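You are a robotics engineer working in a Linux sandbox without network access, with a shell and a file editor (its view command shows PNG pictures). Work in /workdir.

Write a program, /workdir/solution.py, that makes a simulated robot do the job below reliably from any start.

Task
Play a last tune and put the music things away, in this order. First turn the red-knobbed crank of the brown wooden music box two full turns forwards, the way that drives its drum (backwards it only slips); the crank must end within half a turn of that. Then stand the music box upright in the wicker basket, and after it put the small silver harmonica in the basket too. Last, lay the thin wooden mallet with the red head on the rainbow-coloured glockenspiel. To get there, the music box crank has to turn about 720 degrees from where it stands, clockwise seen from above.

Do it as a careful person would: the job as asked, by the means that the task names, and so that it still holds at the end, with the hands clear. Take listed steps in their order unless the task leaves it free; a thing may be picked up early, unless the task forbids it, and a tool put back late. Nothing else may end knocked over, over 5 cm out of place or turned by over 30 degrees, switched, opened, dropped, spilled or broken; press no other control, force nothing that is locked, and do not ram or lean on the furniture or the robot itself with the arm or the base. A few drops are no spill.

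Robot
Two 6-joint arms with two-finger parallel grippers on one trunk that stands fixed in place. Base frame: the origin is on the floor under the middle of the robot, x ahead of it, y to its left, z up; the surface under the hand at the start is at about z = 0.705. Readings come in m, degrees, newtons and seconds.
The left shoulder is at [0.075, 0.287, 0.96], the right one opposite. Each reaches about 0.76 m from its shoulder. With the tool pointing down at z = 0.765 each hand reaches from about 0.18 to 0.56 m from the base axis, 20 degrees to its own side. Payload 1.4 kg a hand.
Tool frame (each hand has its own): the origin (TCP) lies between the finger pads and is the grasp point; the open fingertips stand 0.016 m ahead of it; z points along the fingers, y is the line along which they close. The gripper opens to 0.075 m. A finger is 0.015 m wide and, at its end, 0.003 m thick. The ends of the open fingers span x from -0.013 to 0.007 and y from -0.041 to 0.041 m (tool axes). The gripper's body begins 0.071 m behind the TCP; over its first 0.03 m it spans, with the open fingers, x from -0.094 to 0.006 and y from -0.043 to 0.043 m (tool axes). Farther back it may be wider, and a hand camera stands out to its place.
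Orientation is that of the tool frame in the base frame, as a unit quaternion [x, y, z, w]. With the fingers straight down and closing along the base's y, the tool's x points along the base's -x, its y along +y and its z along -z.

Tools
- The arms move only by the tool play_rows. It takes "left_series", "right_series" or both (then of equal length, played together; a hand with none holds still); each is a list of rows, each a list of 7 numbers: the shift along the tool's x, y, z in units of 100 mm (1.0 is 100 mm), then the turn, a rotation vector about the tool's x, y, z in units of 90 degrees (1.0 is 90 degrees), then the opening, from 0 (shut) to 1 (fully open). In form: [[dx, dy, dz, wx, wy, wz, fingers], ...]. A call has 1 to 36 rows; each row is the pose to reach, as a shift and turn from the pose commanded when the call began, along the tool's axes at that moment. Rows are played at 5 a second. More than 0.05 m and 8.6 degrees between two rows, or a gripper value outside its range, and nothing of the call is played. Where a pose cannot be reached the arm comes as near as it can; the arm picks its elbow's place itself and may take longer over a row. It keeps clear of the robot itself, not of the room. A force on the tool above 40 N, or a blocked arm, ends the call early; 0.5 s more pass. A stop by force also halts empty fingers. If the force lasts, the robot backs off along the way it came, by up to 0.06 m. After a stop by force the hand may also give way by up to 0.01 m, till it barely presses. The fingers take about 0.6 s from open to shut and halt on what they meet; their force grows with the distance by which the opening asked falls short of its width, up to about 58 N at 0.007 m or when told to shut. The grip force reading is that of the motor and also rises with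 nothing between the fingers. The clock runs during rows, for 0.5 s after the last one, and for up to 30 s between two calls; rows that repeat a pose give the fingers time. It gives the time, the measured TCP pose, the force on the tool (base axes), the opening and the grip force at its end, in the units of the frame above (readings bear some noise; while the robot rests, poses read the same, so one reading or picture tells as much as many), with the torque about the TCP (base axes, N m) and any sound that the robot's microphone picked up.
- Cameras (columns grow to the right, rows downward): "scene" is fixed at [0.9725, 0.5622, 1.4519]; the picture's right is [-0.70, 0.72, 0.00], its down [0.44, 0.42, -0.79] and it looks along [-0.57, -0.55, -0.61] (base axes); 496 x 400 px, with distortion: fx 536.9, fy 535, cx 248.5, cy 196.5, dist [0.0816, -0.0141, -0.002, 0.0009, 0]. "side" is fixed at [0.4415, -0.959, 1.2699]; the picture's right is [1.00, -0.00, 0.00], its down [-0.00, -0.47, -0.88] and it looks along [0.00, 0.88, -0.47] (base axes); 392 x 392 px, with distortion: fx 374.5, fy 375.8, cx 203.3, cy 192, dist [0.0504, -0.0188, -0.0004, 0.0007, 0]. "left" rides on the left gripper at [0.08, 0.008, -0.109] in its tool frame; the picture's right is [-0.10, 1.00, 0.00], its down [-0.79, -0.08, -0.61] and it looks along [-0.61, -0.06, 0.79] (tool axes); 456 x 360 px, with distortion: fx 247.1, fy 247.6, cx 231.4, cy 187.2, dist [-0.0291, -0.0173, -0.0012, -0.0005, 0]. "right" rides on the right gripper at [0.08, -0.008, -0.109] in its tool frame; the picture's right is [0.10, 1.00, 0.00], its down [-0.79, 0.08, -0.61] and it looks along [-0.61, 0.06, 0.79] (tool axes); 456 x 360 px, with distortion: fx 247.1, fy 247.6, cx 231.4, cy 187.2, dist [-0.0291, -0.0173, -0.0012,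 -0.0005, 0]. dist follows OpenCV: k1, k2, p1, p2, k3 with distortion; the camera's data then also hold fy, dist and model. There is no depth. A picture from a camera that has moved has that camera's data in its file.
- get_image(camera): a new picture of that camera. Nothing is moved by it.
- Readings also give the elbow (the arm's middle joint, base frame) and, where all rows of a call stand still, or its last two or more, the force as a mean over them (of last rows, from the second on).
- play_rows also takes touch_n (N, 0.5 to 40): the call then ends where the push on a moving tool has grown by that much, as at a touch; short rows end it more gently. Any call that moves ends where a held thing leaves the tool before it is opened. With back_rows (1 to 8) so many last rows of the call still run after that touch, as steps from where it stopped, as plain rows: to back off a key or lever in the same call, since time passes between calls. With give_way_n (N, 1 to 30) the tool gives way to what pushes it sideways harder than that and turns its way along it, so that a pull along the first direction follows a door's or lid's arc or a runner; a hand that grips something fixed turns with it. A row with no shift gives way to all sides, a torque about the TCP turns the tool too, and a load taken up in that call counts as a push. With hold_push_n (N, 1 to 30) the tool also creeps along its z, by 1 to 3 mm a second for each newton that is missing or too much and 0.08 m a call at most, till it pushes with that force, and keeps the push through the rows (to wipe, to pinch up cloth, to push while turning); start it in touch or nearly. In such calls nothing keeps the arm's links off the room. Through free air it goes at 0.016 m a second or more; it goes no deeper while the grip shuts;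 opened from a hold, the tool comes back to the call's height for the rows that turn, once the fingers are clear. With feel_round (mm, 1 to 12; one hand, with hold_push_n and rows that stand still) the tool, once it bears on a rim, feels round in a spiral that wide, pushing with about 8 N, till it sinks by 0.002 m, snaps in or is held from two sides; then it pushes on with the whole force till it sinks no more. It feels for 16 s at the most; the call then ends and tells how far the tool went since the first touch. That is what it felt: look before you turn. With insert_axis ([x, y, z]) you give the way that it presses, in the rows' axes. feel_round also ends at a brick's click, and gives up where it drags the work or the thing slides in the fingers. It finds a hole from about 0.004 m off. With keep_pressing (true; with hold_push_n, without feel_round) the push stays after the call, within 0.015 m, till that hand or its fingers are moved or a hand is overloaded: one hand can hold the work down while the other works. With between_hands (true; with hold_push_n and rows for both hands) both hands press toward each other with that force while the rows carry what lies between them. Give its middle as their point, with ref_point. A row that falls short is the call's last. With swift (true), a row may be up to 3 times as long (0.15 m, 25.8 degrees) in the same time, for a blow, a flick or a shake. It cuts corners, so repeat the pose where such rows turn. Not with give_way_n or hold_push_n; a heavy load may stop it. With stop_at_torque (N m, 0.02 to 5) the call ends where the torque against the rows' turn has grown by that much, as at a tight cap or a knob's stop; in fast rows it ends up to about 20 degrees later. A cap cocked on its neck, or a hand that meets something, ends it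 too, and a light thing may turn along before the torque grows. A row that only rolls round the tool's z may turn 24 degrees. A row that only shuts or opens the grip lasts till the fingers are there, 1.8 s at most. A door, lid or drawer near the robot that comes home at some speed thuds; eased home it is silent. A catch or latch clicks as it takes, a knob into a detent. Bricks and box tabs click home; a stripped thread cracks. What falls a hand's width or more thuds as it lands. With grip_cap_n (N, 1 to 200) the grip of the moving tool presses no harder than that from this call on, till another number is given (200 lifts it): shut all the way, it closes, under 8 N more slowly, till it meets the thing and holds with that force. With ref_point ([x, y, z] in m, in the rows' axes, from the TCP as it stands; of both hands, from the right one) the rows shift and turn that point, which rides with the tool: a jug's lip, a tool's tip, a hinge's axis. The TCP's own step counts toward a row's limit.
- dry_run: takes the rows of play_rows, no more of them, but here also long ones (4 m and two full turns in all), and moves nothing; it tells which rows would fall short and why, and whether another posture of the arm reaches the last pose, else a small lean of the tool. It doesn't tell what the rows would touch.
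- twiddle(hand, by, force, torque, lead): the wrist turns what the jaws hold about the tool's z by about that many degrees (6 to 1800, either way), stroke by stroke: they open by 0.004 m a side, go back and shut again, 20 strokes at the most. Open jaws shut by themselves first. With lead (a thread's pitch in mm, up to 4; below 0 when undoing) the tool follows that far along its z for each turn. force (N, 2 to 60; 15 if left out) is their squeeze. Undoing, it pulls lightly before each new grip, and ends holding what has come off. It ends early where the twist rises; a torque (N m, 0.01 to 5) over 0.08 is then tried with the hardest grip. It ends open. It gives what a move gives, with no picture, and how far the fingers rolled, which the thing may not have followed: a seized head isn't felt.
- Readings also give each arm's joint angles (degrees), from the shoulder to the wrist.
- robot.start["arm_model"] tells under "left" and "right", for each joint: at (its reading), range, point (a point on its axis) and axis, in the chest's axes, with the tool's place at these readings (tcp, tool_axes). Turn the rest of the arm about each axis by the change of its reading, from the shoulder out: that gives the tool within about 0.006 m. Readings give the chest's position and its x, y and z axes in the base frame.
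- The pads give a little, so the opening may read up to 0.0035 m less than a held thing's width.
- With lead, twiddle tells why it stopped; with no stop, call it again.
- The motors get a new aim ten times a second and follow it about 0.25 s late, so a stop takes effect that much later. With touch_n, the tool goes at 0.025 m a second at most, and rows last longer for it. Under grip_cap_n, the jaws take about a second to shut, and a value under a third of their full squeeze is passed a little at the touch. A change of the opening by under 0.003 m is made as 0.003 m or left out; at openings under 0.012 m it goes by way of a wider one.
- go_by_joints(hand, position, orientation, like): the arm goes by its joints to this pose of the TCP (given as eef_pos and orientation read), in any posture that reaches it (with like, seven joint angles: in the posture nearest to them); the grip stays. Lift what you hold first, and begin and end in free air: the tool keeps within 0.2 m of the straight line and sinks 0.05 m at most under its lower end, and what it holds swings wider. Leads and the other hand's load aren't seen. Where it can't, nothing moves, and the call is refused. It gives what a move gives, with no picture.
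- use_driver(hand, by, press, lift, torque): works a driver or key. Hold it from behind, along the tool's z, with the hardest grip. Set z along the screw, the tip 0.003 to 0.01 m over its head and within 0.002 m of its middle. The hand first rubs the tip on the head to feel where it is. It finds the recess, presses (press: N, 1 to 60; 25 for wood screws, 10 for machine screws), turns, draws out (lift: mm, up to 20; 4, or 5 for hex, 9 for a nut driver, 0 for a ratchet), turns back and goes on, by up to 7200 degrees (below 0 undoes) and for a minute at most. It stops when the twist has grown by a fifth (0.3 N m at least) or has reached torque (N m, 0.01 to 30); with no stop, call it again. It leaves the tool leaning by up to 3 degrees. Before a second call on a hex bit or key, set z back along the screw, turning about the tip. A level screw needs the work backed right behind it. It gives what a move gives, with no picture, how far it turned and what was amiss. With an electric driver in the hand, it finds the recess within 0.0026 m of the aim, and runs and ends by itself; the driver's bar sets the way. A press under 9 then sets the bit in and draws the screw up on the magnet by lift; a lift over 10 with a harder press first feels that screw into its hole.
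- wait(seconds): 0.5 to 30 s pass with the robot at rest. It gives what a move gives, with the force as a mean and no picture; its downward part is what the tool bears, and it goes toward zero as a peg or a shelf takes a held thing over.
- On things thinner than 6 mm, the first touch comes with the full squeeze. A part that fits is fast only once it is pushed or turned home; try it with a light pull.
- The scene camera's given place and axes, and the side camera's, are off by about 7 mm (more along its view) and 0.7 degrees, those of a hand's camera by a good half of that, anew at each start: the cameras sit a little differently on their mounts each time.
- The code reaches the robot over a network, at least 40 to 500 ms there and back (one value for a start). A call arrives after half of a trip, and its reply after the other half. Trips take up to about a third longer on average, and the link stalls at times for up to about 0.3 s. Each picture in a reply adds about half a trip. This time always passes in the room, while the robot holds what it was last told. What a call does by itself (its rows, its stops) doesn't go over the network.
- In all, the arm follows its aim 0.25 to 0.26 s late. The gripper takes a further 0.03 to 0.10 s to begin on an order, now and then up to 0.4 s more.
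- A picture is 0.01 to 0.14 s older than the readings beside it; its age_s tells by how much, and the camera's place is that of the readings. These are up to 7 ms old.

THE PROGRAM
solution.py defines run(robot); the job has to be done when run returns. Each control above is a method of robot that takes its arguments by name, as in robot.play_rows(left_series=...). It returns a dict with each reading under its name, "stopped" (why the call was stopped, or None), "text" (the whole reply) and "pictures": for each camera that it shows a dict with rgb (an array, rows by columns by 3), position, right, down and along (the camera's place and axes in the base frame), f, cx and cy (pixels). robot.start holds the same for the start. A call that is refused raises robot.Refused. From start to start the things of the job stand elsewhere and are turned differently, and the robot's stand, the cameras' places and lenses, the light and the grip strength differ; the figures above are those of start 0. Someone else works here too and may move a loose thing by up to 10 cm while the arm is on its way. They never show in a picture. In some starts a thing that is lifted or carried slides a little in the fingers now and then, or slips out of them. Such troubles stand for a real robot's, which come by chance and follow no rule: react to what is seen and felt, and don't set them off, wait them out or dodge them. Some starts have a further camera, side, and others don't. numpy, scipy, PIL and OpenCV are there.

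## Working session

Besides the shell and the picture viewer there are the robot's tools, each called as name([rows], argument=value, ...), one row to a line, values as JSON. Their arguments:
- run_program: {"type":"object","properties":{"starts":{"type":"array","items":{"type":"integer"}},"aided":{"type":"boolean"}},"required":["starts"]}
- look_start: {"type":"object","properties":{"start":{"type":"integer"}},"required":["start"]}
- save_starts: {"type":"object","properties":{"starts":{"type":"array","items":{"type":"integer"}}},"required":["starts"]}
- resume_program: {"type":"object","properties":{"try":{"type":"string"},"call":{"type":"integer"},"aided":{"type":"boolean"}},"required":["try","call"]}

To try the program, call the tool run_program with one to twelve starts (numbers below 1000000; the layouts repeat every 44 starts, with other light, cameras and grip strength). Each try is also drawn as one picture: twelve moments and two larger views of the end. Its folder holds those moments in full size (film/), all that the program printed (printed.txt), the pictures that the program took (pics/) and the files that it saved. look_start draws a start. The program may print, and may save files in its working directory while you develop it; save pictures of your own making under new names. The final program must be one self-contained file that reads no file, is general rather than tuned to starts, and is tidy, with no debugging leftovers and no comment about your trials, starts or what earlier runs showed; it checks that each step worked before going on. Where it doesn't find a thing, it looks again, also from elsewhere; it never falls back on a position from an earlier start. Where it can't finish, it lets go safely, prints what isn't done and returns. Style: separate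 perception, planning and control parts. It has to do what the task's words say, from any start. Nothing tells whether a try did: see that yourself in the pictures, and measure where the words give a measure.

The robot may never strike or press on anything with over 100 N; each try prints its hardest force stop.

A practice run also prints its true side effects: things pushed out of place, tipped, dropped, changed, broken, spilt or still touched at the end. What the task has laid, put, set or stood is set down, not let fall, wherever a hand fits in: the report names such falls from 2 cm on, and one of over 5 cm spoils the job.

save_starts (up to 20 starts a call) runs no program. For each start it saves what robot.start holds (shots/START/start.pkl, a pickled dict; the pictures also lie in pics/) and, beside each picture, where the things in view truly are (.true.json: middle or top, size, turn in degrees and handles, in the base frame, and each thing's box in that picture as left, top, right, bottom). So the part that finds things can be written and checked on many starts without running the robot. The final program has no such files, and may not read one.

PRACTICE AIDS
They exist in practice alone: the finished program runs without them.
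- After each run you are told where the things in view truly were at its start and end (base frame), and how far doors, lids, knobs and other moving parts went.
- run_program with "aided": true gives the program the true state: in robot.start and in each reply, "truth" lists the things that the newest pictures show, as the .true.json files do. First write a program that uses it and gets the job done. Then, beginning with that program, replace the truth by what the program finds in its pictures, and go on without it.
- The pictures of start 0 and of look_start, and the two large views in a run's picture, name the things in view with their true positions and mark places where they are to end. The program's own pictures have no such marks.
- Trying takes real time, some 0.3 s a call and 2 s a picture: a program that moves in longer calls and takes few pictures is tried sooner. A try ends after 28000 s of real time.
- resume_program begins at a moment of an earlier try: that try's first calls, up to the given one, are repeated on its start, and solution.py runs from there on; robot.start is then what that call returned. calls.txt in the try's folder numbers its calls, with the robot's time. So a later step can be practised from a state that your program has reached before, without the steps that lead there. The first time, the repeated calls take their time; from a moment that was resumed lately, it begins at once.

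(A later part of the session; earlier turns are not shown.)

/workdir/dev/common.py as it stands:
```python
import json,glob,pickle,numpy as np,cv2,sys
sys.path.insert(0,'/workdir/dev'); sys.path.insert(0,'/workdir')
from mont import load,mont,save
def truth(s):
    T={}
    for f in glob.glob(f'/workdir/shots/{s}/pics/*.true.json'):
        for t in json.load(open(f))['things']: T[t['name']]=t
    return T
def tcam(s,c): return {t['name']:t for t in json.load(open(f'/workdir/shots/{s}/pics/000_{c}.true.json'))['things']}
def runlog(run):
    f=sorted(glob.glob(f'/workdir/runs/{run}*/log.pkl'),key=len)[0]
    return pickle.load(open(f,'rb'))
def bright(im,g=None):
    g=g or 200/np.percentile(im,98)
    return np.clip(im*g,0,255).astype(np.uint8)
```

run_program(starts=[1123,1100,1110,1112,1121,1132,1134,1136,1138])

```text
start 1123: the program ran to its end; ended at 283 s after 157 calls; force stops 0; side effects: none; picture: runs/026_start1123/film.png
truly, at the start (base frame, m): music box crank middle [0.618, -0.012, 0.812], turned to -0.0 degrees (shut 0.0, open 360.0); music box middle [0.629, -0.07, 0.744], turned 90.0 degrees; basket top [0.625, 0.358, 0.713], turned 8.0 degrees; harmonica middle [0.362, 0.131, 0.715], turned -44.0 degrees; wicker basket middle [0.625, 0.358, 0.77], turned 8.0 degrees; glockenspiel mallet middle [0.403, -0.254, 0.713], turned -19.0 degrees; toy glockenspiel middle [0.649, -0.29, 0.718], turned -90.0 degrees
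truly, at the end (base frame, m): music box crank middle [0.504, 0.354, 0.82], turned to 729.5 degrees (shut 0.0, open 360.0); music box middle [0.561, 0.368, 0.752], turned -172.0 degrees; basket top [0.625, 0.358, 0.713], turned 8.0 degrees; harmonica middle [0.706, 0.338, 0.723], turned 24.0 degrees; wicker basket middle [0.625, 0.358, 0.77], turned 8.0 degrees; glockenspiel mallet middle [0.656, -0.27, 0.738], turned -88.0 degrees; toy glockenspiel middle [0.649, -0.29, 0.718], turned -90.0 degrees
truly, parts that move: music box crank turns from 0 (shut) to 360 (open) degrees: -0 at the start, -0 to 730 on the way, 729.5 at the end; music box drum turns from 0 (shut) to 360 (open) degrees: 0 at the start, 0 to 40.6 on the way, 40.6 at the end; left birch drawer slides from 0 (shut) to 304 (open) mm: 0 at the start, 0 to 0 on the way, 0 at the end; shape sorter lid turns from 0 (shut) to 115 (open) degrees: -0 at the start, -0 to -0 on the way, -0 at the end; middle birch drawer slides from 0 (shut) to 304 (open) mm: 0 at the start, 0 to 0 on the way, 0 at the end; small spray bottle trigger turns from 0 (shut) to 20 (open) degrees: -0 at the start, -0 to -0 on the way, -0 at the end

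start 1100: the program ran to its end; ended at 279 s after 150 calls; force stops 0; side effects: none; picture: runs/026_start1100/film.png
truly, at the start (base frame, m): music box crank middle [0.365, -0.095, 0.812], turned to -0.0 degrees (shut 0.0, open 360.0); music box middle [0.341, -0.149, 0.744], turned 56.0 degrees; basket top [0.569, 0.172, 0.713], turned 49.0 degrees; harmonica middle [0.26, 0.149, 0.715], turned -14.0 degrees; wicker basket middle [0.569, 0.172, 0.77], turned 49.0 degrees; glockenspiel mallet middle [0.318, -0.415, 0.713], turned 100.0 degrees; toy glockenspiel middle [0.46, -0.384, 0.718], turned -90.0 degrees; music box drum middle [0.328, -0.149, 0.769], turned to 0.0 degrees (shut 0.0, open 360.0); blue stacking ring middle [0.585, -0.214, 0.714], turned -90.0 degrees; blue cylinder block middle [0.608, -0.337, 0.724], turned -73.0 degrees; red cube block middle [0.63, -0.284, 0.721], turned -90.0 degrees
truly, at the end (base frame, m): music box crank middle [0.583, 0.116, 0.82], turned to 709.8 degrees (shut 0.0, open 360.0); music box middle [0.528, 0.141, 0.752], turned -40.0 degrees; basket top [0.585, 0.194, 0.713], turned 50.0 degrees; harmonica middle [0.629, 0.204, 0.723], turned 108.0 degrees; wicker basket middle [0.585, 0.194, 0.77], turned 50.0 degrees; glockenspiel mallet middle [0.457, -0.365, 0.738], turned -90.0 degrees; toy glockenspiel middle [0.46, -0.384, 0.718], turned -90.0 degrees
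truly, parts that move: music box crank turns from 0 (shut) to 360 (open) degrees: -0 at the start, -0 to 717.5 on the way, 709.8 at the end; music box drum turns from 0 (shut) to 360 (open) degrees: 0 at the start, 0 to 40 on the way, 40 at the end; left birch drawer slides from 0 (shut) to 304 (open) mm: 0 at the start, 0 to 0 on the way, 0 at the end; middle birch drawer slides from 0 (shut) to 304 (open) mm: 0 at the start, 0 to 0 on the way, 0 at the end; top grey drawer slides from 0 (shut) to 296 (open) mm: 0 at the start, 0 to 0 on the way, 0 at the end; shape sorter lid turns from 0 (shut) to 115 (open) degrees: -0 at the start, -0 to -0 on the way, -0 at the end

start 1110: the program ran to its end; ended at 369 s after 222 calls; force stops 0; side effects: none; picture: runs/026_start1110/film.png
truly, at the start (base frame, m): music box crank middle [0.609, 0.038, 0.812], turned to -0.0 degrees (shut 0.0, open 360.0); music box middle [0.62, -0.02, 0.744], turned 90.0 degrees; basket top [0.686, 0.371, 0.713], turned 96.0 degrees; harmonica middle [0.35, 0.222, 0.715], turned -68.0 degrees; wicker basket middle [0.686, 0.371, 0.77], turned 96.0 degrees; glockenspiel mallet middle [0.418, -0.268, 0.713], turned 130.0 degrees; toy glockenspiel middle [0.64, -0.24, 0.718], turned -90.0 degrees; music box drum middle [0.609, -0.027, 0.769], turned to 0.0 degrees (shut 0.0, open 360.0); left birch drawer middle [0.381, 0.144, 0.591], slid to 0.0 (shut 0.0, open 0.304)
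truly, at the end (base frame, m): music box crank middle [0.659, 0.247, 0.82], turned to 701.6 degrees (shut 0.0, open 360.0); music box middle [0.636, 0.303, 0.752], turned -87.0 degrees; harmonica middle [0.708, 0.422, 0.723], turned 94.0 degrees; wicker basket middle [0.674, 0.361, 0.77], turned 94.0 degrees; glockenspiel mallet middle [0.642, -0.257, 0.738], turned 90.0 degrees; toy glockenspiel middle [0.64, -0.24, 0.718], turned -90.0 degrees; sponge middle [0.535, -0.685, 0.721]
truly, parts that move: music box crank turns from 0 (shut) to 360 (open) degrees: -0 at the start, -0 to 706.4 on the way, 701.6 at the end; music box drum turns from 0 (shut) to 360 (open) degrees: 0 at the start, 0 to 39.3 on the way, 39.3 at the end; left birch drawer slides from 0 (shut) to 304 (open) mm: 0 at the start, 0 to 0 on the way, 0 at the end; middle birch drawer slides from 0 (shut) to 304 (open) mm: 0 at the start, 0 to 0 on the way, 0 at the end; shape sorter lid turns from 0 (shut) to 115 (open) degrees: -0 at the start, -0 to -0 on the way, -0 at the end
Trying again: the right arm was stopped in row 7 (right hand): the held thing left the tool; the commanded pose is now the measured one.
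Trying again: the music box left the fingers.
Trying again: the harmonica is not where it was.

start 1112: the program ran to its end; ended at 288 s after 159 calls; force stops 0; side effects: none; picture: runs/026_start1112/film.png
truly, at the start (base frame, m): music box crank middle [0.47, 0.005, 0.812], turned to -0.0 degrees (shut 0.0, open 360.0); music box middle [0.478, -0.054, 0.744], turned 87.0 degrees; basket top [0.676, 0.225, 0.713], turned -18.0 degrees; harmonica middle [0.318, 0.188, 0.715], turned -115.0 degrees; wicker basket middle [0.676, 0.225, 0.77], turned -18.0 degrees; glockenspiel mallet middle [0.414, -0.384, 0.713], turned 44.0 degrees; toy glockenspiel middle [0.584, -0.34, 0.718], turned -90.0 degrees; music box drum middle [0.467, -0.061, 0.769], turned to 0.0 degrees (shut 0.0, open 360.0)
truly, at the end (base frame, m): music box crank middle [0.55, 0.273, 0.82], turned to 712.1 degrees (shut 0.0, open 360.0); music box middle [0.61, 0.272, 0.752], turned 164.0 degrees; basket top [0.659, 0.219, 0.713], turned -18.0 degrees; harmonica middle [0.71, 0.17, 0.723], turned -178.0 degrees; wicker basket middle [0.659, 0.219, 0.77], turned -18.0 degrees; glockenspiel mallet middle [0.584, -0.326, 0.738], turned -90.0 degrees; toy glockenspiel middle [0.584, -0.34, 0.718], turned -90.0 degrees
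truly, parts that move: music box crank turns from 0 (shut) to 360 (open) degrees: -0 at the start, -0 to 712.8 on the way, 712.1 at the end; music box drum turns from 0 (shut) to 360 (open) degrees: 0 at the start, 0 to 39.6 on the way, 39.6 at the end; left birch drawer slides from 0 (shut) to 304 (open) mm: 0 at the start, 0 to 0 on the way, 0 at the end; middle birch drawer slides from 0 (shut) to 304 (open) mm: 0 at the start, 0 to 0 on the way, 0 at the end; top grey drawer slides from 0 (shut) to 296 (open) mm: 0 at the start, 0 to 0 on the way, 0 at the end; shape sorter lid turns from 0 (shut) to 115 (open) degrees: -0 at the start, -0 to -0 on the way, -0 at the end

start 1121: the program ran to its end; ended at 450 s after 244 calls; force stops 0; side effects: none; picture: runs/026_start1121/film.png
truly, at the start (base frame, m): music box crank middle [0.584, -0.036, 0.812], turned to -0.0 degrees (shut 0.0, open 360.0); music box middle [0.569, -0.093, 0.744], turned 65.0 degrees; basket top [0.698, 0.271, 0.713], turned 92.0 degrees; harmonica middle [0.368, 0.228, 0.715], turned 65.0 degrees; wicker basket middle [0.698, 0.271, 0.77], turned 92.0 degrees; glockenspiel mallet middle [0.407, -0.203, 0.713], turned 71.0 degrees; toy glockenspiel middle [0.56, -0.321, 0.718], turned -90.0 degrees; music box drum middle [0.556, -0.095, 0.769], turned to 0.0 degrees (shut 0.0, open 360.0)
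truly, at the end (base frame, m): music box crank middle [0.638, 0.182, 0.82], turned to 720.8 degrees (shut 0.0, open 360.0); music box middle [0.696, 0.195, 0.752], turned -178.0 degrees; basket top [0.7, 0.268, 0.713], turned 91.0 degrees; harmonica middle [0.622, 0.331, 0.723], turned -92.0 degrees; wicker basket middle [0.7, 0.268, 0.77], turned 91.0 degrees; glockenspiel mallet middle [0.561, -0.338, 0.738], turned 91.0 degrees; toy glockenspiel middle [0.56, -0.321, 0.718], turned -90.0 degrees
truly, parts that move: music box crank turns from 0 (shut) to 360 (open) degrees: -0 at the start, -0 to 725.1 on the way, 720.8 at the end; music box drum turns from 0 (shut) to 360 (open) degrees: 0 at the start, 0 to 40.3 on the way, 40.3 at the end; left birch drawer slides from 0 (shut) to 304 (open) mm: 0 at the start, 0 to 0 on the way, 0 at the end; top grey drawer slides from 0 (shut) to 296 (open) mm: 0 at the start, 0 to 0 on the way, 0 at the end; middle birch drawer slides from 0 (shut) to 304 (open) mm: 0 at the start, 0 to 0 on the way, 0 at the end; shape sorter lid turns from 0 (shut) to 115 (open) degrees: -0 at the start, -0 to -0 on the way, -0 at the end
Trying again: the left arm was stopped in row 7 (left hand): the held thing left the tool; the commanded pose is now the measured one.
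Trying again: the harmonica left the fingers.
Trying again: the fingers did not shut on the harmonica as they should.
The harmonica went to its place, but that could not be confirmed (the harmonica was not found).

start 1132: the program ran to its end; ended at 285 s after 169 calls; force stops 0; side effects: none; picture: runs/026_start1132/film.png
truly, at the start (base frame, m): music box crank middle [0.424, -0.041, 0.812], turned to -0.0 degrees (shut 0.0, open 360.0); music box middle [0.402, 0.014, 0.744], turned -79.0 degrees; basket top [0.669, 0.223, 0.713], turned 68.0 degrees; harmonica middle [0.301, 0.171, 0.715], turned -74.0 degrees; wicker basket middle [0.669, 0.223, 0.77], turned 68.0 degrees; glockenspiel mallet middle [0.34, -0.381, 0.713], turned 107.0 degrees; toy glockenspiel middle [0.511, -0.321, 0.718], turned 79.0 degrees; music box drum middle [0.411, 0.023, 0.769], turned to 0.0 degrees (shut 0.0, open 360.0)
truly, at the end (base frame, m): music box crank middle [0.706, 0.15, 0.82], turned to 709.7 degrees (shut 0.0, open 360.0); music box middle [0.646, 0.156, 0.752], turned -21.0 degrees; basket top [0.677, 0.223, 0.713], turned 68.0 degrees; harmonica middle [0.669, 0.279, 0.723], turned 68.0 degrees; wicker basket middle [0.677, 0.223, 0.77], turned 68.0 degrees; glockenspiel mallet middle [0.508, -0.341, 0.738], turned 80.0 degrees; toy glockenspiel middle [0.511, -0.321, 0.718], turned 79.0 degrees
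truly, parts that move: music box crank turns from 0 (shut) to 360 (open) degrees: -0 at the start, -0 to 709.7 on the way, 709.7 at the end; music box drum turns from 0 (shut) to 360 (open) degrees: 0 at the start, 0 to 39.4 on the way, 39.4 at the end; left birch drawer slides from 0 (shut) to 304 (open) mm: 0 at the start, 0 to 0 on the way, 0 at the end; middle birch drawer slides from 0 (shut) to 304 (open) mm: 0 at the start, 0 to 0 on the way, 0 at the end; top grey drawer slides from 0 (shut) to 296 (open) mm: 0 at the start, 0 to 0 on the way, 0 at the end; shape sorter lid turns from 0 (shut) to 115 (open) degrees: -0 at the start, -0 to -0 on the way, -0 at the end

start 1134: the program ran to its end; ended at 300 s after 172 calls; force stops 0; side effects: none; picture: runs/026_start1134/film.png
truly, at the start (base frame, m): music box crank middle [0.432, -0.028, 0.812], turned to -0.0 degrees (shut 0.0, open 360.0); music box middle [0.482, 0.005, 0.744], turned -158.0 degrees; basket top [0.667, 0.305, 0.713], turned 73.0 degrees; harmonica middle [0.355, 0.292, 0.715], turned -105.0 degrees; wicker basket middle [0.667, 0.305, 0.77], turned 73.0 degrees; glockenspiel mallet middle [0.454, -0.327, 0.713], turned -59.0 degrees; toy glockenspiel middle [0.599, -0.24, 0.718], turned -90.0 degrees; music box drum middle [0.493, -0.003, 0.769], turned to 0.0 degrees (shut 0.0, open 360.0)
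truly, at the end (base frame, m): music box crank middle [0.625, 0.392, 0.82], turned to 720.7 degrees (shut 0.0, open 360.0); music box middle [0.684, 0.387, 0.752], turned 164.0 degrees; basket top [0.668, 0.313, 0.713], turned 75.0 degrees; harmonica middle [0.684, 0.249, 0.723], turned 74.0 degrees; wicker basket middle [0.668, 0.313, 0.77], turned 75.0 degrees; glockenspiel mallet middle [0.594, -0.221, 0.738], turned -91.0 degrees; toy glockenspiel middle [0.599, -0.24, 0.718], turned -90.0 degrees
truly, parts that move: music box crank turns from 0 (shut) to 360 (open) degrees: -0 at the start, -0 to 720.7 on the way, 720.7 at the end; music box drum turns from 0 (shut) to 360 (open) degrees: 0 at the start, 0 to 40 on the way, 40 at the end; left birch drawer slides from 0 (shut) to 304 (open) mm: 0 at the start, 0 to 0 on the way, 0 at the end; middle birch drawer slides from 0 (shut) to 304 (open) mm: 0 at the start, 0 to 0 on the way, 0 at the end; top grey drawer slides from 0 (shut) to 296 (open) mm: 0 at the start, 0 to 0 on the way, 0 at the end; shape sorter lid turns from 0 (shut) to 115 (open) degrees: -0 at the start, -0 to -0 on the way, -0 at the end

start 1136: the program ran to its end; ended at 316 s after 180 calls; force stops 0; side effects: none; picture: runs/026_start1136/film.png
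truly, at the start (base frame, m): music box crank middle [0.437, -0.301, 0.812], turned to -0.0 degrees (shut 0.0, open 360.0); music box middle [0.489, -0.272, 0.744], turned -162.0 degrees; basket top [0.566, 0.197, 0.713], turned 177.0 degrees; harmonica middle [0.393, -0.116, 0.715], turned 19.0 degrees; wicker basket middle [0.566, 0.197, 0.77], turned 177.0 degrees; glockenspiel mallet middle [0.319, -0.415, 0.713], turned 118.0 degrees; toy glockenspiel middle [0.473, -0.47, 0.718], turned -82.0 degrees; music box drum middle [0.499, -0.28, 0.769], turned to 0.0 degrees (shut 0.0, open 360.0); blue stacking ring middle [0.635, -0.304, 0.714], turned -90.0 degrees
truly, at the end (base frame, m): music box crank middle [0.449, 0.219, 0.82], turned to 702.4 degrees (shut 0.0, open 360.0); music box middle [0.507, 0.236, 0.752], turned 178.0 degrees; basket top [0.566, 0.197, 0.713], turned 177.0 degrees; harmonica middle [0.631, 0.166, 0.723], turned 13.0 degrees; wicker basket middle [0.566, 0.197, 0.77], turned 177.0 degrees; glockenspiel mallet middle [0.476, -0.488, 0.738], turned 100.0 degrees; toy glockenspiel middle [0.473, -0.47, 0.718], turned -82.0 degrees
truly, parts that move: music box crank turns from 0 (shut) to 360 (open) degrees: -0 at the start, -0 to 719.4 on the way, 702.4 at the end; music box drum turns from 0 (shut) to 360 (open) degrees: 0 at the start, 0 to 40.3 on the way, 40.3 at the end; middle birch drawer slides from 0 (shut) to 304 (open) mm: 0 at the start, 0 to 0 on the way, 0 at the end; shape sorter lid turns from 0 (shut) to 115 (open) degrees: -0 at the start, -0 to -0 on the way, -0 at the end; left birch drawer slides from 0 (shut) to 304 (open) mm: 0 at the start, 0 to 0 on the way, 0 at the end
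Trying again: the music box is not where it was.
Trying again: the right arm was stopped in row 6 (right hand): the held thing left the tool; the commanded pose is now the measured one.
Trying again: the music box left the fingers.

start 1138: the program ran to its end; ended at 286 s after 166 calls; force stops 0; side effects: none; picture: runs/026_start1138/film.png
truly, at the start (base frame, m): music box crank middle [0.411, -0.014, 0.812], turned to -0.0 degrees (shut 0.0, open 360.0); music box middle [0.466, -0.037, 0.744], turned 147.0 degrees; basket top [0.693, 0.257, 0.713], turned -104.0 degrees; harmonica middle [0.335, 0.083, 0.715], turned -106.0 degrees; wicker basket middle [0.693, 0.257, 0.77], turned -104.0 degrees; glockenspiel mallet middle [0.413, -0.432, 0.713], turned 9.0 degrees; toy glockenspiel middle [0.606, -0.34, 0.718], turned -90.0 degrees; music box drum middle [0.466, -0.05, 0.769], turned to 0.0 degrees (shut 0.0, open 360.0)
truly, at the end (base frame, m): music box crank middle [0.635, 0.341, 0.82], turned to 716.8 degrees (shut 0.0, open 360.0); music box middle [0.695, 0.341, 0.752], turned 167.0 degrees; basket top [0.691, 0.266, 0.713], turned -102.0 degrees; harmonica middle [0.697, 0.209, 0.723], turned -104.0 degrees; wicker basket middle [0.691, 0.266, 0.77], turned -102.0 degrees; glockenspiel mallet middle [0.603, -0.358, 0.738], turned 90.0 degrees; toy glockenspiel middle [0.606, -0.34, 0.718], turned -90.0 degrees
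truly, parts that move: music box crank turns from 0 (shut) to 360 (open) degrees: -0 at the start, -0 to 717.1 on the way, 716.8 at the end; music box drum turns from 0 (shut) to 360 (open) degrees: 0 at the start, 0 to 39.9 on the way, 39.9 at the end; left birch drawer slides from 0 (shut) to 304 (open) mm: 0 at the start, 0 to 0 on the way, 0 at the end; middle birch drawer slides from 0 (shut) to 304 (open) mm: 0 at the start, 0 to 0 on the way, 0 at the end; top grey drawer slides from 0 (shut) to 296 (open) mm: 0 at the start, 0 to 0 on the way, 0 at the end; shape sorter lid turns from 0 (shut) to 115 (open) degrees: -0 at the start, -0 to -0 on the way, -0 at the end
```

```bash
cd /workdir; d=runs/026_start1121; cut -c1-170 $d/trace.txt | grep -v "locate \(music\|malle\|glock\)" | awk '$1>=95' | head -150
```

```text
 96 follow l to (0.378 0.052 0.781 92) lean 8 el 94 off [0, 0, 2] F [0, -1, 4] w 0.0515 
 98 fingers left ask 0.0000 got 0.0297 
 99 follow l to (0.377 0.053 0.946 92) lean 8 el 72 off [0, 1, 1] F [0, 1, -6] w 0.0297 
101 follow l to (0.576 0.188 0.957 -177) lean 24 el 36 off [-2, 1, 8] F [-2, 0, -3] w 0.0297 
104 locate baske ok (0.606 0.276 0.705 92) sc 0.69/0.6 si 0.33/0.8 le 0.82/0.1 +18  
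104 locate harmo ok (0.369 0.233 0.705 66) sc 0.93/0.6 si 0.00/0.0 le 0.00/0.0  
105 follow l to (0.576 0.190 0.957 -177) lean 24 el 37 off [-2, -2, 5] F [5, -2, 1] w 0.0297 
106 follow l to (0.578 0.189 0.822 -177) lean 14 el 37 off [0, 1, 6] F [0, 0, -2] w 0.0297 
109 locate baske ok (0.606 0.276 0.705 92) le 0.44/0.1 sc 0.73/0.5 si 0.41/0.3 +18  
110 follow l to (0.579 0.189 0.786 -177) lean 13 el 39 off [-6, 1, 4] F [2, 0, 3] w 0.0297 
111 fingers left ask 0.0457 got 0.0455 
112 follow l to (0.572 0.189 0.888 -177) lean 16 el 35 off [-2, 0, -2] F [-3, 0, -2] w 0.0455 
115 locate baske ok (0.606 0.274 0.706 92) sc 0.74/0.7 si 0.37/0.8 le 0.75/0.2 +18  
115 locate harmo ok (0.369 0.232 0.705 66) sc 0.95/0.6 si 0.00/0.0 le 0.00/0.0  
118 locate baske ok (0.606 0.275 0.706 92) sc 0.68/0.7 si 0.40/0.8 le 0.72/0.2 +18  
118 locate harmo ok (0.369 0.232 0.705 66) sc 0.95/0.5 si 0.00/0.0 le 0.00/0.0  
118 basket_aid None 
118 transfer harmonica left g[9] cost 1.0 (0.635 0.336 0.714 -88) 
119 follow l to (0.378 0.251 0.887 66) lean 0 el 113 off [1, 1, 1] F [5, -1, 0] w 0.0538 
120 locate harmo ok (0.370 0.232 0.705 66) le 0.97/1.0  
121 follow l to (0.378 0.251 0.759 66) lean 0 el 125 off [-1, 0, -1] F [-1, 1, 2] w 0.0538 
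122 locate harmo ok (0.370 0.232 0.705 66) le 0.80/1.0  
123 follow l to (0.378 0.251 0.724 66) lean 0 el 125 off [-1, 1, -1] F [0, 1, 3] w 0.0538 
124 locate harmo ok (0.369 0.232 0.704 66) le 0.73/1.0  
125 fingers left ask 0.0000 got 0.0274 
126 follow l to (0.377 0.251 0.890 66) lean 0 el 113 off [-2, 0, -2] F [0, 1, -3] w 0.0274 
127 locate harmo ok (0.365 0.232 0.866 66) le 0.66/0.8  
128 follow l to (0.632 0.313 0.894 -87) lean 18 el 37 off [-3, 1, -5] F [-8, 0, -1] w 0.0274 
131 locate baske ok (0.605 0.275 0.706 93) sc 0.77/0.8 si 0.42/0.8 le 0.93/0.1 +18  
131 locate harmo ok (0.635 0.334 0.866 -88) sc 0.00/0.0 si 0.00/0.0 le 0.60/0.8  
132 follow l to (0.606 0.312 0.896 -72) lean 11 el 39 off [-2, 2, -8] F [9, 1, 1] w 0.0274 
133 PRINT Trying again: the left arm was stopped in row 7 (left hand): the held thing left the tool; the commanded pose is now the measured one.
133 PRINT Trying again: the harmonica left the fingers.
134 fingers left ask 0.0160 got 0.0158 
135 follow l to (0.607 0.315 0.888 -72) lean 10 el 36 off [0, 0, -3] F [16, 1, 0] w 0.0158 
138 locate baske ok (0.605 0.275 0.706 92) sc 0.74/0.8 si 0.35/0.9 le 0.86/0.2 +18  
138 locate harmo ok (0.614 0.339 0.713 -92) sc 0.00/0.0 si 0.00/0.0 le 0.85/1.0 +3  
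138 transfer harmonica left g[33]* cost 2.1 (0.602 0.335 0.714 -73) 
139 follow l to (0.610 0.303 0.891 -72) lean 9 el 37 off [0, 0, 3] F [-7, -1, -1] w 0.0541 
140 locate harmo ok (0.613 0.339 0.713 -92) le 0.83/1.0 +1  
141 follow l to (0.611 0.303 0.770 -72) lean 4 el 38 off [-2, -1, -1] F [-8, 0, 1] w 0.0541 
142 locate harmo UNSEEN (0.613 0.339 0.713 -92) le 0.16/1.0 +3  
144 locate harmo UNSEEN (0.613 0.339 0.713 -92) le 0.16/1.0 sc 0.00/0.0 si 0.00/0.0 +12  
145 follow l to (0.611 0.303 0.735 -72) lean 4 el 39 off [0, 1, 1] F [0, 0, 2] w 0.0541 
146 locate harmo UNSEEN (0.613 0.339 0.713 -92) le 0.15/0.9 +5  
148 locate harmo UNSEEN (0.613 0.339 0.713 -92) le 0.13/0.9 sc 0.00/0.0 si 0.00/0.0 +15  
149 fingers left ask 0.0000 got 0.0000 
150 fingers left ask 0.0540 got 0.0541 
150 PRINT Trying again: the fingers did not shut on the harmonica as they should.
151 follow l to (0.607 0.304 0.891 -72) lean 9 el 38 off [0, 1, -2] F [6, 1, 1] w 0.0541 
154 locate baske ok (0.605 0.275 0.706 92) sc 0.74/0.8 si 0.38/0.8 le 0.87/0.2 +18  
154 locate harmo UNSEEN (0.613 0.339 0.713 -92) sc 0.11/0.3 si 0.00/0.0 le 0.14/1.0 +3  
155 follow l to (0.519 0.333 0.930 -176) lean 10 el 50 off [-2, 1, -1] F [0, 0, -1] w 0.0541 
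158 locate harmo UNSEEN (0.613 0.339 0.713 -92) le 0.15/1.0 sc 0.00/0.0 si 0.00/0.0 +39  
159 follow l to (0.277 0.340 0.930 -169) lean 5 el 120 off [0, 1, 1] F [3, 0, 1] w 0.0541 
162 locate harmo UNSEEN (0.613 0.339 0.713 -92) le 0.00/0.0 sc 0.00/0.0 si 0.00/0.0 +39  
163 follow l to (0.518 0.342 0.900 -175) lean 5 el 44 off [-1, 0, -2] F [-4, 0, 0] w 0.0541 
166 locate harmo UNSEEN (0.613 0.339 0.713 -92) le 0.19/1.0 sc 0.00/0.0 si 0.00/0.0 +39  
167 follow l to (0.280 0.096 0.930 137) lean 5 el 102 off [0, -1, 1] F [6, -3, 2] w 0.0541 
170 locate harmo UNSEEN (0.613 0.339 0.713 -92) le 0.00/0.0 sc 0.00/0.0 si 0.00/0.0 +39  
171 follow l to (0.514 0.090 0.900 155) lean 20 el 61 off [-1, 1, -2] F [-6, 3, -1] w 0.0541 
174 locate harmo UNSEEN (0.613 0.339 0.713 -92) le 0.00/0.0 sc 0.00/0.0 si 0.00/0.0 +39  
175 follow l to (0.200 0.560 1.000 -120) lean 0 el 83 off [-1, 0, 0] F [3, 4, 2] w 0.0749 
176 follow r to (0.295 -0.082 0.930 -137) lean 5 el 97 off [-3, 0, -2] F [2, 1, 2] w 0.0749 
179 locate harmo UNSEEN (0.613 0.339 0.713 -92) ri 0.00/0.0 sc 0.00/0.0 si 0.00/0.0 +39  
180 follow r to (0.496 -0.098 0.930 -155) lean 15 el 51 off [-3, 0, -1] F [-8, -2, -2] w 0.0749 
183 locate harmo UNSEEN (0.613 0.339 0.713 -92) ri 0.00/0.0 sc 0.00/0.0 si 0.00/0.0 +39  
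184 follow r to (0.296 -0.344 0.930 169) lean 5 el 107 off [-1, -1, 1] F [4, 0, 1] w 0.0749 
187 locate harmo UNSEEN (0.613 0.339 0.713 -92) ri 0.00/0.0 sc 0.00/0.0 si 0.00/0.0 +39  
188 follow r to (0.518 -0.342 0.900 175) lean 10 el 58 off [-2, 2, -2] F [-10, 1, -2] w 0.0749 
191 locate harmo UNSEEN (0.613 0.339 0.713 -92) ri 0.00/0.0 sc 0.00/0.0 si 0.00/0.0 +33  
191 PRINT The harmonica went to its place, but that could not be confirmed (the harmonica was not found).
194 locate baske ok (0.606 0.275 0.706 93) sc 0.70/0.9 si 0.71/0.6 ri 0.00/0.0  
194 locate harmo UNSEEN (0.613 0.339 0.713 -92) sc 0.00/0.0 si 0.00/0.0 ri 0.00/0.0 +3  
195 follow r to (0.200 -0.560 1.000 120) lean 0 el 83 off [-1, -1, -2] F [3, -3, 1] w 0.0749 
196 follow l to (0.491 0.269 0.887 -87) lean 0 el 76 off [0, -1, -2] F [-5, -1, -1] w 0.0561 
197 locate baske ok (0.605 0.276 0.706 92) le 0.77/0.2  
198 follow l to (0.491 0.270 0.859 -88) lean 0 el 80 off [0, 0, -1] F [0, 0, 2] w 0.0561 
199 locate baske UNSEEN (0.606 0.276 0.706 92) le 0.69/0.2  
201 locate baske ok (0.606 0.276 0.706 92) le 0.70/0.2 sc 0.70/0.9 si 0.48/0.8 +18  
202 follow l to (0.491 0.270 0.824 -88) lean 0 el 84 off [0, 0, -1] F [1, 0, 1] w 0.0561 
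203 locate baske UNSEEN (0.606 0.276 0.706 92) le 0.84/0.1  
205 locate baske ok (0.606 0.276 0.706 92) le 0.84/0.1 sc 0.66/0.8 si 0.45/0.7 +18  
206 fingers left ask 0.0000 got 0.0112 
207 follow l to (0.587 0.267 0.824 -88) lean 3 el 38 off [-8, 1, -3] F [2, 0, 0] w 0.0102 
208 follow l to (0.587 0.267 0.824 -88) lean 3 el 38 off [-6, 1, 0] F [-7, 1, -2] w 0.0096 
209 follow l to (0.587 0.267 0.824 -88) lean 3 el 38 off [-3, -1, 0] F [8, 1, -1] w 0.0089 
210 follow l to (0.584 0.267 0.825 -88) lean 2 el 39 off [-1, 0, -1] F [-6, 1, -2] w 0.0092 
211 fingers left ask 0.0560 got 0.0558 
212 follow l to (0.584 0.267 0.890 -88) lean 7 el 38 off [0, 1, -1] F [6, 0, 0] w 0.0558 
215 locate baske ok (0.704 0.273 0.706 91) sc 0.81/0.9 si 0.58/0.8 le 0.70/0.3  
215 locate harmo UNSEEN (0.710 0.336 0.713 -92) sc 0.10/0.3 si 0.00/0.0 le 0.19/0.9 +9  
218 locate baske ok (0.704 0.273 0.706 91) sc 0.76/0.9 si 0.61/0.8 le 0.70/0.3  
218 locate harmo UNSEEN (0.720 0.337 0.713 -90) sc 0.05/0.3 si 0.00/0.0 le 0.19/0.9 +9  
218 transfer mallet right g[0] cost 0.0 (0.565 -0.337 0.729 90) 
219 follow l to (0.200 0.560 1.000 -120) lean 0 el 83 off [-1, 0, 1] F [2, 2, 2] w 0.0749 
220 follow r to (0.423 -0.169 0.887 -109) lean 1 el 82 off [-4, 1, 0] F [-3, -2, 0] w 0.0399 
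222 follow r to (0.423 -0.169 0.756 -109) lean 1 el 93 off [-2, 1, -1] F [0, 1, 1] w 0.0399 
224 follow r to (0.423 -0.169 0.722 -109) lean 1 el 94 off [-3, 0, 1] F [0, 0, 4] w 0.0399 
226 fingers right ask 0.0000 got 0.0066 
227 follow r to (0.418 -0.169 0.887 -109) lean 1 el 83 off [-2, -2, -1] F [-1, 0, -2] w 0.0066 
229 follow r to (0.565 -0.302 0.887 -90) lean 3 el 39 off [-3, 1, -1] F [-14, -1, -2] w 0.0066 
232 locate baske ok (0.704 0.273 0.706 92) sc 0.78/0.9 si 0.73/0.3 ri 0.00/0.0  
232 locate harmo UNSEEN (0.720 0.337 0.713 -90) sc 0.11/0.3 si 0.00/0.0 ri 0.00/0.0 +3  
233 follow r to (0.567 -0.302 0.887 -89) lean 3 el 40 off [-3, 0, -5] F [-2, 0, -1] w 0.0066 
234 follow r to (0.568 -0.302 0.774 -89) lean 0 el 50 off [-1, -1, 0] F [-7, -1, 2] w 0.0066 
238 follow r to (0.568 -0.302 0.739 -89) lean 1 el 51 off [-1, 1, 7] F [-2, -2, 4] w 0.0066 
239 fingers right ask 0.0226 got 0.0228 
240 follow r to (0.569 -0.301 0.887 -88) lean 3 el 40 off [-1, 1, -2] F [6, 0, 0] w 0.0228 
243 locate baske ok (0.704 0.273 0.706 92) sc 0.78/0.9 si 0.72/0.4 ri 0.00/0.0  
243 locate harmo UNSEEN (0.720 0.338 0.713 -90) sc 0.08/0.3 si 0.00/0.0 ri 0.00/0.0 +3  
244 follow r to (0.200 -0.560 1.000 120) lean 0 el 83 off [0, 0, -1] F [1, -2, 0] w 0.0746 
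244 cpu 86
```

```bash
cd /workdir/dev; cat vw.py; timeout 500 python replay.py 026_start1121; rm -f ../v/a.png; python vw.py 026_start1121 harmonica 138:left 142:left 154:left 158:left 166:left 215:left
```

```text
# python vw.py RUN NAME call[:cam] ... : overlays before (green) / after (red) a locate with the current code
from replay import *
g={};core.use(g);globals().update({k:v for k,v in g.items() if k[:2]!='__' and k!='run'})
import functools
@functools.cache
def S(run): return pickle.load(open(f'/workdir/dev/snaps/{run}.pkl','rb'))
@functools.cache
def LOG(run): return Rb(run,0)
def case(run,s):
    L=LOG(run);W=World.__new__(World)
    if not hasattr(case,'pat'): case.pat=World(L.start).patterns
    P=g['Pattern'];g['Pattern']=lambda sh:None;W=World(L.start);g['Pattern']=P;W.patterns=case.pat
    d=copy.deepcopy(s['state']);vars(W.belief).update(d['B']);vars(W).update(d['W']);W.seen_bare=W.seen_bare.astype(float);B=W.belief.fork()
    vs=[W.develop(c,(L.all[i-1][2] if i else L.start)['pictures'][c]) for c,i in s['views']];W.belief=B
    return W,vs
if __name__=='__main__':
    run,name=sys.argv[1:3];name=[n for n in SHAPES if n.startswith(name)][0];ims=[]
    for a in sys.argv[3:]:
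        s=[s for s in S(run) if s['call']==int(a.split(':')[0]) and s['name']==name][0];W,vs=case(run,s)
        v=[v for v in vs if ':' not in a or v.camera==a.split(':')[1]][0];B=W.belief.fork();M=[];m0=W._match
        def m(b,vv,n,r): o=m0(b,vv,n,r);M.append('%s %.2f/%.1f'%(vv.camera,*o));return o
        W._match=m;ok=W.locate(name,vs);print(a,ok,M[:len(vs)],W.frame(name)[:3,3].round(3))
        im=overlay(g,W,v,[name],B,1.);im2=overlay(g,W,v,[name],None,1.);im[(im2==(0,255,0)).all(-1)]=(255,0,0);cv2.putText(im,a,(5,18),0,.6,(255,255,255));ims.append(im)
    import os;os.system('rm -f /workdir/v/a.png');save('a',mont(ims,3,456,360))
026_start1121 141 243
138:left True ['scene 0.41/0.3', 'side 0.00/0.0', 'left 0.85/1.0'] [0.614 0.339 0.713]
142:left False ['left 0.16/1.0'] [0.613 0.339 0.713]
154:left False ['scene 0.12/0.2', 'side 0.00/0.0', 'left 0.14/1.0'] [0.613 0.339 0.713]
158:left False ['left 0.15/1.0', 'scene 0.00/0.0', 'side 0.00/0.0'] [0.613 0.339 0.713]
166:left False ['left 0.19/1.0', 'scene 0.04/0.3', 'side 0.00/0.0'] [0.613 0.339 0.713]
215:left False ['scene 0.10/0.3', 'side 0.00/0.0', 'left 0.19/0.9'] [0.71  0.336 0.713]
```

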